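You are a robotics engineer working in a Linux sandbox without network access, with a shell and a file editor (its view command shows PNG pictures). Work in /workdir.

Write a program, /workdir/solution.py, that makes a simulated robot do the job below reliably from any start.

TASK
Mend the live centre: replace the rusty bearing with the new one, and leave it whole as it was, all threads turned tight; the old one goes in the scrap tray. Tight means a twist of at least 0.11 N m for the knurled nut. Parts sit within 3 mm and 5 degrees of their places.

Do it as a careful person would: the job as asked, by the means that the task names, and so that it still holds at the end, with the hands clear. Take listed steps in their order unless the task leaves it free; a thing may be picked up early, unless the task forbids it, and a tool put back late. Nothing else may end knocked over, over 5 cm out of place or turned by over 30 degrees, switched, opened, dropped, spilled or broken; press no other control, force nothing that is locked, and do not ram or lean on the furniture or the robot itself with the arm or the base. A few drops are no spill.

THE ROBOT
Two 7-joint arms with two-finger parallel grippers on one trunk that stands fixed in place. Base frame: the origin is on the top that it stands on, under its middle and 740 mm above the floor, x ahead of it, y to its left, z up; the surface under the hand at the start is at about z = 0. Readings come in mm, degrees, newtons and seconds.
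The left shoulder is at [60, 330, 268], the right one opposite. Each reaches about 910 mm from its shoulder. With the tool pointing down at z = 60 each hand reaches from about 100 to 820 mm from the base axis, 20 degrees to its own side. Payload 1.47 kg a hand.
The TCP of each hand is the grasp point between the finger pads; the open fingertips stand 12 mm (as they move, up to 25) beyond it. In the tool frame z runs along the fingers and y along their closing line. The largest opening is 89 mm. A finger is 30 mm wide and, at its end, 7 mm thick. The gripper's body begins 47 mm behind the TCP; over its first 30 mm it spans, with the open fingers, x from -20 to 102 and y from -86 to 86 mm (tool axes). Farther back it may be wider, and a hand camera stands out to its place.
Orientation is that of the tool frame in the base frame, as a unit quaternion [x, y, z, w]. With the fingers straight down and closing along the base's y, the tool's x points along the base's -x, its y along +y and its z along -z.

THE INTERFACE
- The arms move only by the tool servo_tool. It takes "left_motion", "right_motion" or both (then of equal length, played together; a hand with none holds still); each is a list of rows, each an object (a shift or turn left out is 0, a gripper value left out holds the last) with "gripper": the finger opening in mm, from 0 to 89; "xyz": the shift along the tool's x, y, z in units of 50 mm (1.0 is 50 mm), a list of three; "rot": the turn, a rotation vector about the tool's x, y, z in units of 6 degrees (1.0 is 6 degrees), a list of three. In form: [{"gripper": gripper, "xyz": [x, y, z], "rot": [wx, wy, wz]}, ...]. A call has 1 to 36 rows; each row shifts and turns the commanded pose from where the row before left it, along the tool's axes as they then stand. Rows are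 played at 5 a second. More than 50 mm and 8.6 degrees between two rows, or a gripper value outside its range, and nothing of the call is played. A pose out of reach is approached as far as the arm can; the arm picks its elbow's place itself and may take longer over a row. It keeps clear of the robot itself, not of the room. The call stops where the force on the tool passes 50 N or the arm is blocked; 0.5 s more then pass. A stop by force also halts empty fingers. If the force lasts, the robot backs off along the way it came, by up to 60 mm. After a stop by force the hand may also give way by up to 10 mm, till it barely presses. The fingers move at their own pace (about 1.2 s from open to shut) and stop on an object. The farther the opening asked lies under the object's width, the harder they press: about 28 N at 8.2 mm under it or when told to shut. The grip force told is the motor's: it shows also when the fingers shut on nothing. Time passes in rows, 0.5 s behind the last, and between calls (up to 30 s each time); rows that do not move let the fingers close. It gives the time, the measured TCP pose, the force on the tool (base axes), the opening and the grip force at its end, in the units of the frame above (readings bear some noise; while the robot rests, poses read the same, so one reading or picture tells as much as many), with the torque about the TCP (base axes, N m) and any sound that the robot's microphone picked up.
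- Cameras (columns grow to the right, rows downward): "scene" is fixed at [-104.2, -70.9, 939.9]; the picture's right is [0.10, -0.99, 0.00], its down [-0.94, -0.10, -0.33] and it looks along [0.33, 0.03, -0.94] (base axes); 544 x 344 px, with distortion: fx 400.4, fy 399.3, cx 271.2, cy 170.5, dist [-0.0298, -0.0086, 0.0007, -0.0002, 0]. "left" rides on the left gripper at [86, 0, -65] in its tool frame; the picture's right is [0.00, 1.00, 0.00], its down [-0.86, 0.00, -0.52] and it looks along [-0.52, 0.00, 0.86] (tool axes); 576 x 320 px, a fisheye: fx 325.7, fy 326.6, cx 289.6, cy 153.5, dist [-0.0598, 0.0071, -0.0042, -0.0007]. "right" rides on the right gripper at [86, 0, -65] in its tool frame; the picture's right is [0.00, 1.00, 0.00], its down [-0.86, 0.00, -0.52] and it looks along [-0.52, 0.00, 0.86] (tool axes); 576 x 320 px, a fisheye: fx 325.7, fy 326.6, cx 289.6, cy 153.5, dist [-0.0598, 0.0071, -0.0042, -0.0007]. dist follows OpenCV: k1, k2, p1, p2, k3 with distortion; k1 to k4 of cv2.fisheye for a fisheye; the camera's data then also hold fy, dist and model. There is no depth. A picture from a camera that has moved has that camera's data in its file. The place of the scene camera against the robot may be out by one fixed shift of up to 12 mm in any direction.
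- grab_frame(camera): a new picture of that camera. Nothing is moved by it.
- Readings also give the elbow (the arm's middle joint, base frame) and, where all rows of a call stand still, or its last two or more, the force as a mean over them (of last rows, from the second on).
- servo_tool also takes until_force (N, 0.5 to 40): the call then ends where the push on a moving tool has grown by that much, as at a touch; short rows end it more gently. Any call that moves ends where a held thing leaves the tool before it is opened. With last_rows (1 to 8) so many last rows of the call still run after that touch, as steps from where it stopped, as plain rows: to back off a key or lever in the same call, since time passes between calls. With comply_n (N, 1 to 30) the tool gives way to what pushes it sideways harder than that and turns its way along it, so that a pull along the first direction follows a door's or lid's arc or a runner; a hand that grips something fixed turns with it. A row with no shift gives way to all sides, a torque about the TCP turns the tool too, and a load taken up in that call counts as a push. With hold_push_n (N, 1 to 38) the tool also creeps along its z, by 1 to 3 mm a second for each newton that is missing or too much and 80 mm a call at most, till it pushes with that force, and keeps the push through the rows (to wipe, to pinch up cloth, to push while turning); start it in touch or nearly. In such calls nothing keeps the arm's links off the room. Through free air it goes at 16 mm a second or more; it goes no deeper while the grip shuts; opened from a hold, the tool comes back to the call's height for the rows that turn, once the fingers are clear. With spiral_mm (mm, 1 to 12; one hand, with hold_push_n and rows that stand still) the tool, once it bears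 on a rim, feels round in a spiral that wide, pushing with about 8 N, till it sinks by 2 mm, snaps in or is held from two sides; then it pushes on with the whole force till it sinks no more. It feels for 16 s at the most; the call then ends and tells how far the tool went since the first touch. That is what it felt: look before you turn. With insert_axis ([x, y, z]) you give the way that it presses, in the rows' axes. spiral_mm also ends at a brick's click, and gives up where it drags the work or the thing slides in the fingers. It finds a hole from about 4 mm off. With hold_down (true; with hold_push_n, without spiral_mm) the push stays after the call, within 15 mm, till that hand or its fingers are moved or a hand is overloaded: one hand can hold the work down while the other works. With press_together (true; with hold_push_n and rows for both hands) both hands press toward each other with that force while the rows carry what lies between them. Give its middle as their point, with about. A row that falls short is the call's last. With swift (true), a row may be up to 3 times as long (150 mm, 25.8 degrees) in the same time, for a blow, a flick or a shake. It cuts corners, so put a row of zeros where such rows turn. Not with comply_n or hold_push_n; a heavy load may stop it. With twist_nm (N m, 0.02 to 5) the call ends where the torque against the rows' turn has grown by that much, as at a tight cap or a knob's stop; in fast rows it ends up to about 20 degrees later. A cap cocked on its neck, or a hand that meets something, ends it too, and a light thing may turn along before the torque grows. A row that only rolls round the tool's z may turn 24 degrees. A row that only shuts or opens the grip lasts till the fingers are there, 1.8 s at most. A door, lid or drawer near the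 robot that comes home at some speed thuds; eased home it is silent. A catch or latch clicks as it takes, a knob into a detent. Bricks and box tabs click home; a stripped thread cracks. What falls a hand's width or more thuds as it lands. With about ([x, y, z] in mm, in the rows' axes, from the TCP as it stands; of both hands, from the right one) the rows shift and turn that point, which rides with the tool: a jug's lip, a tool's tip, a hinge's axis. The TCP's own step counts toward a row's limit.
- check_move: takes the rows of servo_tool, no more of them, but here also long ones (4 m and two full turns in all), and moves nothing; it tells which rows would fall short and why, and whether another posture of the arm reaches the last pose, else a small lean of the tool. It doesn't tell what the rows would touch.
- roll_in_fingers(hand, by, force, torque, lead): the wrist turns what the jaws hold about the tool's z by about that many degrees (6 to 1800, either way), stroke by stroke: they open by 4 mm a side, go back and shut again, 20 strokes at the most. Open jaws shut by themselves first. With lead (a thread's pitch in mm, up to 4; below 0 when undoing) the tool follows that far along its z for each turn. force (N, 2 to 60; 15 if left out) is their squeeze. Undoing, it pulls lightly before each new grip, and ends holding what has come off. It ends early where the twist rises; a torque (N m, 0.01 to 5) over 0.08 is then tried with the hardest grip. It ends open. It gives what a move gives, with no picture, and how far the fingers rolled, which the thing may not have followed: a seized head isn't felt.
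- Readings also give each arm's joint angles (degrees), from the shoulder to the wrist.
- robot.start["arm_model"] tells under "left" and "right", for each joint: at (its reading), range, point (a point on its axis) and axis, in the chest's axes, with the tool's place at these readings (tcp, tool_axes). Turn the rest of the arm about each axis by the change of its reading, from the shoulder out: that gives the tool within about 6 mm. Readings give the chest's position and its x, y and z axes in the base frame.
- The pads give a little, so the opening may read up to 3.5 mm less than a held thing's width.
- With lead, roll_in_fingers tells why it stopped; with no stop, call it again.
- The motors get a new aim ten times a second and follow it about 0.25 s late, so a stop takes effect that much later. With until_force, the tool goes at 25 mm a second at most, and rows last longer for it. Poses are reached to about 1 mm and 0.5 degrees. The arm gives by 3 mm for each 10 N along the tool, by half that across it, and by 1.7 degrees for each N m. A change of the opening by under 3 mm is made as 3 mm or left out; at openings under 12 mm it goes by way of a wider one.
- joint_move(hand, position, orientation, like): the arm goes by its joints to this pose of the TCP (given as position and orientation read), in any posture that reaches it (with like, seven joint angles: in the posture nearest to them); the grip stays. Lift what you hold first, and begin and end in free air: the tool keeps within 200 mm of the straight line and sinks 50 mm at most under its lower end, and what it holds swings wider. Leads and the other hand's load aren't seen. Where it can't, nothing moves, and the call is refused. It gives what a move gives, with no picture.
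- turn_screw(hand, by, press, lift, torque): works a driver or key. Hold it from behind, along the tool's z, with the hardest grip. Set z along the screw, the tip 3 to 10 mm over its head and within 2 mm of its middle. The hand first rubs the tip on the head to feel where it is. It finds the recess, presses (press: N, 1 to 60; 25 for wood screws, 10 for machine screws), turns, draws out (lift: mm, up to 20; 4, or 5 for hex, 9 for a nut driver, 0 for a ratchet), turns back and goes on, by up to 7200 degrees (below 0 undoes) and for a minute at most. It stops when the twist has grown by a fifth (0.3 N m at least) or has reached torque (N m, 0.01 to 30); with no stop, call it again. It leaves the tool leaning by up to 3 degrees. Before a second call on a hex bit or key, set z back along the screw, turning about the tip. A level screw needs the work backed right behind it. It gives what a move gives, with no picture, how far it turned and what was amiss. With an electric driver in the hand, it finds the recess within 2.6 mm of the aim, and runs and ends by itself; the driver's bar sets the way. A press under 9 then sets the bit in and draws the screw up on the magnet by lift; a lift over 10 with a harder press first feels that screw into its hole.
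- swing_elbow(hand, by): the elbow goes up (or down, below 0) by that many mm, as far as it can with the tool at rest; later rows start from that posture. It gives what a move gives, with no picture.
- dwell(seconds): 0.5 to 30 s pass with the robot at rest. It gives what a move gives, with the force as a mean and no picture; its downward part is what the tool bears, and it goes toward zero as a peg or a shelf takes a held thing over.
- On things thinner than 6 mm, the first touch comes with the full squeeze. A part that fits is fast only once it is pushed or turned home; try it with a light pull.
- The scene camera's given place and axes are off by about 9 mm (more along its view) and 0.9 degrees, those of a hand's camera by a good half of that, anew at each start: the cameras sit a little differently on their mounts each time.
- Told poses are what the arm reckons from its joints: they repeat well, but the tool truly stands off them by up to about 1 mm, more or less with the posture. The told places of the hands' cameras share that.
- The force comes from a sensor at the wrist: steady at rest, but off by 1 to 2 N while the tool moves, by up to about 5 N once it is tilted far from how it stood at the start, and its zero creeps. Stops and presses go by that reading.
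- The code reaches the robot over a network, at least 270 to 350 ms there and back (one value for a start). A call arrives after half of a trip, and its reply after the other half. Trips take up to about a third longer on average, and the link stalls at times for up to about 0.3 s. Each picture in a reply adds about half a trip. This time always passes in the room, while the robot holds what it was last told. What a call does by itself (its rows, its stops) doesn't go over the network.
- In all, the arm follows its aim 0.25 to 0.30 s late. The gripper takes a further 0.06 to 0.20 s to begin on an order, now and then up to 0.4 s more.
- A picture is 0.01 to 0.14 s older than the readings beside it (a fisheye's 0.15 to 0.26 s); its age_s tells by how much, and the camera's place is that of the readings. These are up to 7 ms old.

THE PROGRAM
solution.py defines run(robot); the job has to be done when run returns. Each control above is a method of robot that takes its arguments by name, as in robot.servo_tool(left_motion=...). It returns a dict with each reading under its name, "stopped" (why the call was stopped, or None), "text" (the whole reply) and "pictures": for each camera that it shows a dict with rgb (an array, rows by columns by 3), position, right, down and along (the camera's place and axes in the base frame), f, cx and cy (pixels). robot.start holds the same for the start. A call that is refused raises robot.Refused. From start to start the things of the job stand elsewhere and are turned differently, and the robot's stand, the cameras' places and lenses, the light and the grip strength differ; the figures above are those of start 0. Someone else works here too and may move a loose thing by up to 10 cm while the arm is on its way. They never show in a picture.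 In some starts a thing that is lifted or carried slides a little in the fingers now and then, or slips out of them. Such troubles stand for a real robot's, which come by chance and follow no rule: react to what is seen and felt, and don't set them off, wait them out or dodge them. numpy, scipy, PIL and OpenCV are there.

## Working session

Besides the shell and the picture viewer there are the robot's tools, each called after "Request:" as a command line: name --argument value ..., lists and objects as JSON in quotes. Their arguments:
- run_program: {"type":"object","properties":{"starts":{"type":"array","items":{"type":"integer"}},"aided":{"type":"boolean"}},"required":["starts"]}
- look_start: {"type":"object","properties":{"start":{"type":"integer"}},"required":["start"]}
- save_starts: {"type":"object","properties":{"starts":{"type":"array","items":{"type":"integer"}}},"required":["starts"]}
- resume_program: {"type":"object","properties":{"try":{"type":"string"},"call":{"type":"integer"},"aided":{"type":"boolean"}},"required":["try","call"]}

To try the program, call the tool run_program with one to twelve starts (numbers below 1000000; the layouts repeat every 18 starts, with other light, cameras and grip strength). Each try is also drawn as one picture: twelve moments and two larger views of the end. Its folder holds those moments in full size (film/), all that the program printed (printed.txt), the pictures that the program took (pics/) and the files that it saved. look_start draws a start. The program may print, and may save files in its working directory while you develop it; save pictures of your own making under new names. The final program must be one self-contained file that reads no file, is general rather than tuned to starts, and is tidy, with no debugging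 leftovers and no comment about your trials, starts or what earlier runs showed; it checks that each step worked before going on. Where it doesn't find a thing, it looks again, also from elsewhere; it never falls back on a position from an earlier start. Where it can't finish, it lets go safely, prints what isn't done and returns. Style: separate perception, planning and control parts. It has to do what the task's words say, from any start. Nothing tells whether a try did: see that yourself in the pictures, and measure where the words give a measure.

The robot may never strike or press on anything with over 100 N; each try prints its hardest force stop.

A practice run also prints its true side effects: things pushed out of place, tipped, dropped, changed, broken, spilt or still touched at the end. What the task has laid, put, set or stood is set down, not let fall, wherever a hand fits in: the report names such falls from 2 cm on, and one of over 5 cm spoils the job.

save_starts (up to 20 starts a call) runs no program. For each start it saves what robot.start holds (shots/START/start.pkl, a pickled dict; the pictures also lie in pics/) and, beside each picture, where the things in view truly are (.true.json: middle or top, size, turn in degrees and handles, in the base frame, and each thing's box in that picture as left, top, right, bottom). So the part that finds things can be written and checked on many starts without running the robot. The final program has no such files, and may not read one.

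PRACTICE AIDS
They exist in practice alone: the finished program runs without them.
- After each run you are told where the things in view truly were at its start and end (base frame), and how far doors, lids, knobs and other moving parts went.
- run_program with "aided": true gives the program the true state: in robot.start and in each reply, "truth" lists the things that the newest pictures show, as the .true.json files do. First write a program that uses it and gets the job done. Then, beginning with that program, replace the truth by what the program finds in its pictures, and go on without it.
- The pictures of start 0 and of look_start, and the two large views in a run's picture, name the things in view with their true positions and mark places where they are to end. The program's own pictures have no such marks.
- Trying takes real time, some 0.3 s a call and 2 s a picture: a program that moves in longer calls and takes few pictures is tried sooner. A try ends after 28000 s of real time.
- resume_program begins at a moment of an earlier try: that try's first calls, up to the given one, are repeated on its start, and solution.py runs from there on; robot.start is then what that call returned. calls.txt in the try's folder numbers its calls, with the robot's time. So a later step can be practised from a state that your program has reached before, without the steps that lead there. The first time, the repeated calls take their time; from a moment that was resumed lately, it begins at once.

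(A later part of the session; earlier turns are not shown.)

Request:
run_program --starts '[409,410,411,412,413,414,415,416,417]'

```text
start 409: the program ran to its end; ended at 1330 s after 603 calls; force stops 0; side effects: none; picture: runs/046_start409/film.png
truly, at the start (base frame, mm): new bearing middle [247.0, 212.0, 6.0], turned 8.0 degrees; steel cone middle [175.0, 290.0, 74.0], turned -90.0 degrees; knurled nut middle [175.0, 290.0, 107.0], turned -90.0 degrees; centre scrap top [195.0, 71.0, 4.0], turned 26.0 degrees; leaflet middle [480.0, 233.0, 133.0], turned -93.0 degrees; scrap tray middle [195.0, 71.0, 14.0], turned 26.0 degrees; tool box lid middle [569.0, 760.0, 167.0], turned to -0.0 degrees (shut 0.0, open 105.0); bearing box middle [530.0, -40.0, 11.0], turned -104.0 degrees
truly, at the end (base frame, mm): new bearing middle [175.0, 290.0, 56.0], turned -157.0 degrees; steel cone middle [175.0, 290.0, 74.0], turned -94.0 degrees; knurled nut middle [175.0, 290.0, 107.0], turned -122.0 degrees; rusty bearing middle [196.0, 71.0, 10.0], turned 11.0 degrees; centre scrap top [195.0, 71.0, 4.0], turned 26.0 degrees; scrap tray middle [195.0, 71.0, 14.0], turned 26.0 degrees
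truly, parts that move: tool box lid turns from 0 (shut) to 105 (open) degrees: -0 at the start, -0 to -0 on the way, -0 at the end
The nut was turned tight with 0.29 N m.
The live centre is mended and the rusty bearing lies in the scrap tray.

start 410: the program ran to its end; ended at 1104 s after 448 calls; force stops 0; side effects: none; picture: runs/046_start410/film.png
truly, at the start (base frame, mm): new bearing middle [104.0, 162.0, 6.0], turned 29.0 degrees; steel cone middle [225.0, 90.0, 74.0], turned -90.0 degrees; knurled nut middle [225.0, 90.0, 107.0], turned -90.0 degrees; centre scrap top [154.0, -60.0, 4.0], turned -121.0 degrees; tool box lid middle [619.0, 560.0, 167.0], turned to -0.0 degrees (shut 0.0, open 105.0); tool box middle [620.0, 560.0, 62.0], turned -88.0 degrees; scrap tray middle [154.0, -60.0, 14.0], turned -121.0 degrees; leaflet middle [583.0, 104.0, 133.0], turned -78.0 degrees
truly, at the end (base frame, mm): new bearing middle [225.0, 90.0, 56.0], turned -35.0 degrees; steel cone middle [226.0, 90.0, 74.0], turned -91.0 degrees; knurled nut middle [225.0, 90.0, 107.0], turned -125.0 degrees; rusty bearing middle [155.0, -59.0, 10.0], turned -39.0 degrees; centre scrap top [154.0, -60.0, 4.0], turned -121.0 degrees; scrap tray middle [154.0, -60.0, 14.0], turned -121.0 degrees
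truly, parts that move: tool box lid turns from 0 (shut) to 105 (open) degrees: -0 at the start, -0 to -0 on the way, -0 at the end
The nut was turned tight with 0.21 N m.
The live centre is mended and the rusty bearing lies in the scrap tray.

start 411: the program ran to its end; ended at 1218 s after 492 calls; force stops 0; side effects: none; picture: runs/046_start411/film.png
truly, at the start (base frame, mm): new bearing middle [126.0, -137.0, 6.0], turned -178.0 degrees; steel cone middle [225.0, -160.0, 74.0], turned -90.0 degrees; knurled nut middle [225.0, -160.0, 107.0], turned -90.0 degrees; centre scrap top [303.0, -335.0, 4.0], turned -158.0 degrees; scrap tray middle [303.0, -335.0, 14.0], turned -158.0 degrees; leaflet middle [548.0, -207.0, 133.0], turned -79.0 degrees; bearing box middle [580.0, -490.0, 11.0], turned -104.0 degrees
truly, at the end (base frame, mm): steel cone middle [225.0, -160.0, 74.0], turned -80.0 degrees; knurled nut middle [225.0, -160.0, 107.0], turned 151.0 degrees; rusty bearing middle [305.0, -335.0, 10.0], turned -66.0 degrees; centre scrap top [303.0, -335.0, 4.0], turned -158.0 degrees; scrap tray middle [303.0, -335.0, 14.0], turned -158.0 degrees; leaflet middle [548.0, -207.0, 133.0], turned -79.0 degrees; bearing box middle [580.0, -490.0, 11.0], turned -104.0 degrees
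Trying to take off the knurled nut: the knurled nut slipped out of the fingers.
The nut was turned tight with 0.29 N m.
The live centre is mended and the rusty bearing lies in the scrap tray.

start 412: the program ran to its end; ended at 1135 s after 442 calls; force stops 0; side effects: none; picture: runs/046_start412/film.png
truly, at the start (base frame, mm): new bearing middle [208.0, -60.0, 6.0], turned 5.0 degrees; steel cone middle [225.0, 140.0, 74.0], turned -90.0 degrees; knurled nut middle [225.0, 140.0, 107.0], turned -90.0 degrees; centre scrap top [167.0, -179.0, 4.0], turned -121.0 degrees; leaflet middle [505.0, 137.0, 133.0], turned -81.0 degrees; tool box lid middle [619.0, 610.0, 167.0], turned to -0.0 degrees (shut 0.0, open 105.0); tool box middle [620.0, 610.0, 62.0], turned -88.0 degrees; bearing box middle [580.0, -190.0, 11.0], turned -104.0 degrees; scrap tray middle [167.0, -179.0, 14.0], turned -121.0 degrees
truly, at the end (base frame, mm): steel cone middle [225.0, 140.0, 74.0], turned -90.0 degrees; knurled nut middle [225.0, 140.0, 107.0], turned -71.0 degrees; rusty bearing middle [168.0, -180.0, 10.0], turned -112.0 degrees; centre scrap top [167.0, -179.0, 4.0], turned -121.0 degrees; leaflet middle [505.0, 137.0, 133.0], turned -81.0 degrees; tool box lid middle [619.0, 610.0, 167.0], turned to -0.0 degrees (shut 0.0, open 105.0)
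truly, parts that move: tool box lid turns from 0 (shut) to 105 (open) degrees: -0 at the start, -0 to -0 on the way, -0 at the end
The nut was turned tight with 0.20 N m.
The live centre is mended and the rusty bearing lies in the scrap tray.

start 413: the program ran to its end; ended at 1085 s after 424 calls; force stops 0; side effects: none; picture: runs/046_start413/film.png
truly, at the start (base frame, mm): new bearing middle [295.0, 31.0, 6.0], turned 75.0 degrees; steel cone middle [175.0, -10.0, 74.0], turned -90.0 degrees; knurled nut middle [175.0, -10.0, 107.0], turned -90.0 degrees; centre scrap top [51.0, -179.0, 4.0], turned -128.0 degrees; leaflet middle [516.0, -63.0, 133.0], turned -105.0 degrees; bearing box middle [530.0, -340.0, 11.0], turned -104.0 degrees
truly, at the end (base frame, mm): steel cone middle [175.0, -10.0, 74.0], turned -91.0 degrees; knurled nut middle [175.0, -10.0, 107.0], turned -71.0 degrees; rusty bearing middle [66.0, -192.0, 10.0], turned -69.0 degrees; centre scrap top [51.0, -179.0, 4.0], turned -128.0 degrees; leaflet middle [516.0, -63.0, 133.0], turned -105.0 degrees
truly, parts that move: tool box lid turns from 0 (shut) to 105 (open) degrees: -0 at the start, -0 to -0 on the way, -0 at the end
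Trying to take off the steel cone: the steel cone slipped out of the fingers.
Trying to fit the sealed bearing: the fingers shut to 21 mm, not on the sealed bearing.
The nut was turned tight with 0.21 N m.
The live centre is mended and the rusty bearing lies in the scrap tray.

start 414: the program ran to its end; ended at 993 s after 384 calls; force stops 0; side effects: none; picture: runs/046_start414/film.png
truly, at the start (base frame, mm): new bearing middle [349.0, -7.0, 6.0], turned -149.0 degrees; steel cone middle [225.0, 40.0, 74.0], turned -90.0 degrees; knurled nut middle [225.0, 40.0, 107.0], turned -90.0 degrees; centre scrap top [155.0, -136.0, 4.0], turned -71.0 degrees; leaflet middle [534.0, -14.0, 133.0], turned -90.0 degrees; scrap tray middle [155.0, -136.0, 14.0], turned -71.0 degrees; bearing box middle [580.0, -290.0, 11.0], turned -104.0 degrees
truly, at the end (base frame, mm): new bearing middle [225.0, 40.0, 56.0], turned -143.0 degrees; steel cone middle [225.0, 40.0, 74.0], turned -90.0 degrees; knurled nut middle [225.0, 40.0, 107.0], turned -175.0 degrees; rusty bearing middle [164.0, -124.0, 10.0], turned -136.0 degrees; centre scrap top [155.0, -136.0, 4.0], turned -71.0 degrees; leaflet middle [534.0, -14.0, 133.0], turned -90.0 degrees; scrap tray middle [155.0, -136.0, 14.0], turned -71.0 degrees
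The nut was turned tight with 0.20 N m.
The live centre is mended and the rusty bearing lies in the scrap tray.

start 415: the program ran to its end; ended at 967 s after 376 calls; force stops 0; side effects: none; picture: runs/046_start415/film.png
truly, at the start (base frame, mm): new bearing middle [309.0, -140.0, 6.0], turned -7.0 degrees; steel cone middle [175.0, -110.0, 74.0], turned -90.0 degrees; knurled nut middle [175.0, -110.0, 107.0], turned -90.0 degrees; centre scrap top [260.0, -341.0, 4.0], turned -116.0 degrees; leaflet middle [508.0, -102.0, 133.0], turned -105.0 degrees; bearing box middle [530.0, -440.0, 11.0], turned -104.0 degrees; scrap tray middle [260.0, -341.0, 14.0], turned -116.0 degrees; tool box lid middle [569.0, 360.0, 167.0], turned to -0.0 degrees (shut 0.0, open 105.0)
truly, at the end (base frame, mm): steel cone middle [176.0, -110.0, 74.0], turned -89.0 degrees; knurled nut middle [175.0, -110.0, 107.0], turned -88.0 degrees; rusty bearing middle [254.0, -329.0, 10.0], turned -45.0 degrees; centre scrap top [260.0, -341.0, 4.0], turned -116.0 degrees; leaflet middle [508.0, -102.0, 133.0], turned -105.0 degrees; tool box lid middle [569.0, 360.0, 167.0], turned to -0.0 degrees (shut 0.0, open 105.0)
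truly, parts that move: tool box lid turns from 0 (shut) to 105 (open) degrees: -0 at the start, -0 to -0 on the way, -0 at the end
The nut was turned tight with 0.20 N m.
The live centre is mended and the rusty bearing lies in the scrap tray.

start 416: the program ran to its end; ended at 1100 s after 439 calls; force stops 0; side effects: none; picture: runs/046_start416/film.png
truly, at the start (base frame, mm): new bearing middle [379.0, 218.0, 6.0], turned -165.0 degrees; steel cone middle [329.0, 293.0, 74.0], turned -135.0 degrees; knurled nut middle [329.0, 293.0, 107.0], turned -135.0 degrees; centre scrap top [116.0, 138.0, 4.0], turned 111.0 degrees; leaflet middle [518.0, 144.0, 133.0], turned -138.0 degrees; bearing box middle [346.0, -191.0, 11.0], turned -149.0 degrees
truly, at the end (base frame, mm): steel cone middle [329.0, 294.0, 74.0], turned -134.0 degrees; knurled nut middle [329.0, 293.0, 107.0], turned -111.0 degrees; rusty bearing middle [122.0, 119.0, 10.0], turned -148.0 degrees; centre scrap top [116.0, 138.0, 4.0], turned 111.0 degrees; bearing box middle [346.0, -191.0, 11.0], turned -149.0 degrees; leaflet middle [518.0, 144.0, 133.0], turned -138.0 degrees
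The nut was turned tight with 0.21 N m.
The live centre is mended and the rusty bearing lies in the scrap tray.

start 417: the program ran to its end; ended at 1110 s after 426 calls; force stops 0; side effects: none; picture: runs/046_start417/film.png
truly, at the start (base frame, mm): new bearing middle [230.0, 3.0, 6.0], turned -69.0 degrees; steel cone middle [225.0, 140.0, 74.0], turned -90.0 degrees; knurled nut middle [225.0, 140.0, 107.0], turned -90.0 degrees; centre scrap top [115.0, -139.0, 4.0], turned -68.0 degrees; leaflet middle [536.0, 105.0, 133.0], turned -72.0 degrees; tool box lid middle [619.0, 610.0, 167.0], turned to -0.0 degrees (shut 0.0, open 105.0); bearing box middle [580.0, -190.0, 11.0], turned -104.0 degrees; scrap tray middle [115.0, -139.0, 14.0], turned -68.0 degrees; tool box middle [620.0, 610.0, 62.0], turned -88.0 degrees
truly, at the end (base frame, mm): steel cone middle [225.0, 140.0, 74.0], turned -91.0 degrees; knurled nut middle [225.0, 140.0, 107.0], turned -66.0 degrees; rusty bearing middle [129.0, -119.0, 10.0], turned -142.0 degrees; centre scrap top [115.0, -139.0, 4.0], turned -68.0 degrees; tool box lid middle [619.0, 610.0, 167.0], turned to -0.0 degrees (shut 0.0, open 105.0); leaflet middle [536.0, 105.0, 133.0], turned -72.0 degrees
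truly, parts that move: tool box lid turns from 0 (shut) to 105 (open) degrees: -0 at the start, -0 to -0 on the way, -0 at the end
The nut was turned tight with 0.20 N m.
The live centre is mended and the rusty bearing lies in the scrap tray.
```

```bash
cd /workdir; python3 dev/stackcheck.py 045 046; python3 - <<'EOF'
import cv2,glob,numpy as np
ims=[]
for r in sorted(glob.glob('runs/04[56]_start*')):
    im=cv2.imread(r+'/film.png')[600:,:636]
    im=cv2.resize(im,(424,266),interpolation=cv2.INTER_AREA); cv2.putText(im,r[-3:],(6,258),0,.8,(0,255,255),2); ims.append(im)
cv2.imwrite('pics/m2.png',np.vstack([np.hstack(ims[i:i+3]) for i in range(0,18,3)]))
EOF
md5sum solution.py runs/046_start417/solution.py
```

```text
8e33b2e7ccef1be8146dabcfb474968e  solution.py
8e33b2e7ccef1be8146dabcfb474968e  runs/046_start417/solution.py
```

View /workdir/pics/m.png

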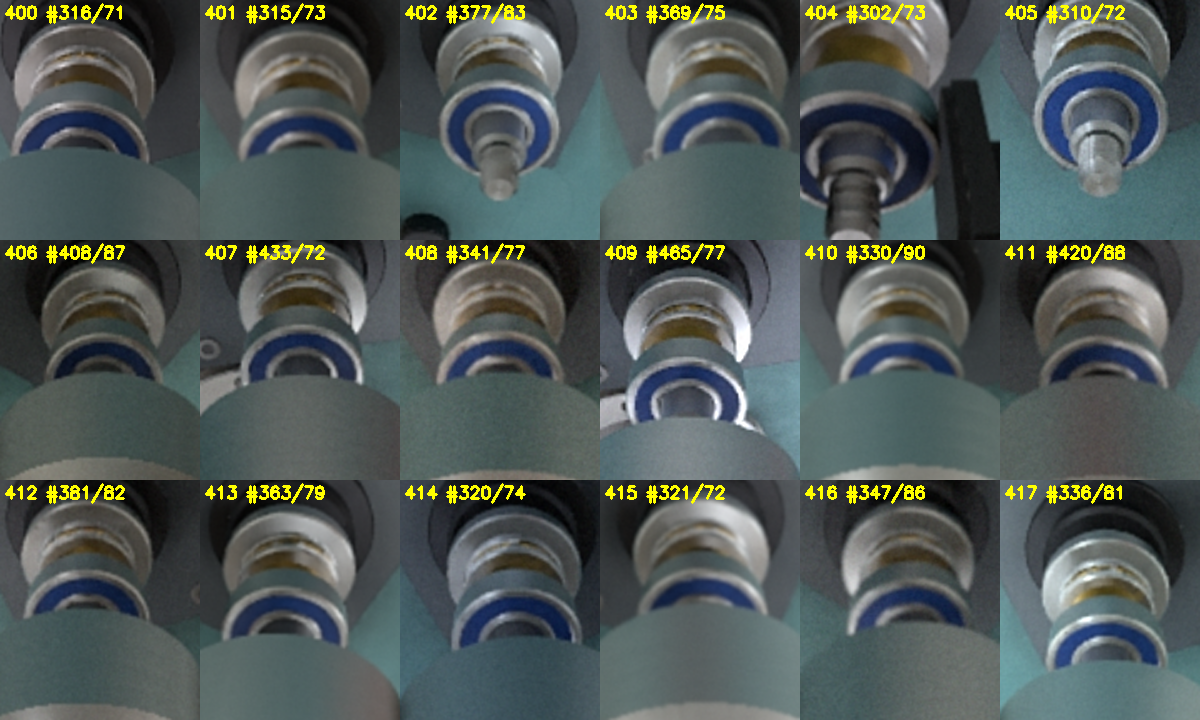

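View /workdir/pics/m2.png

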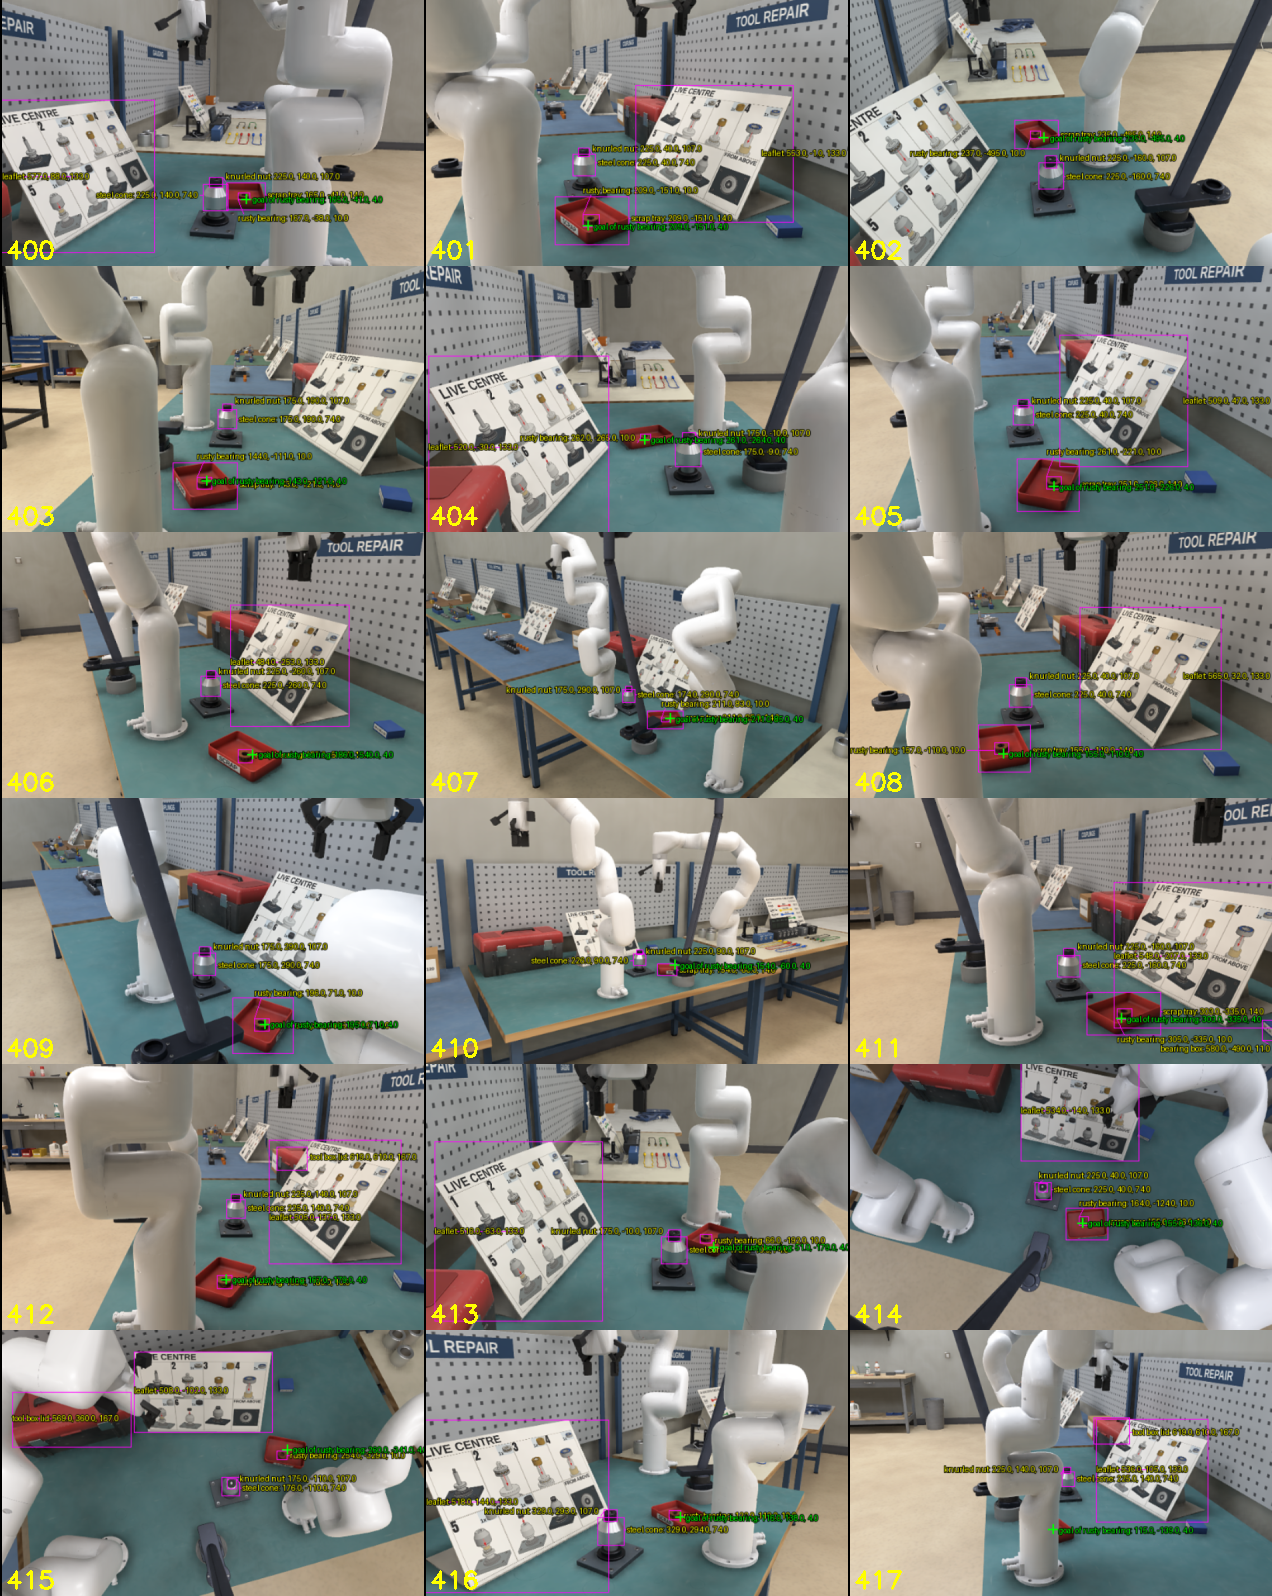

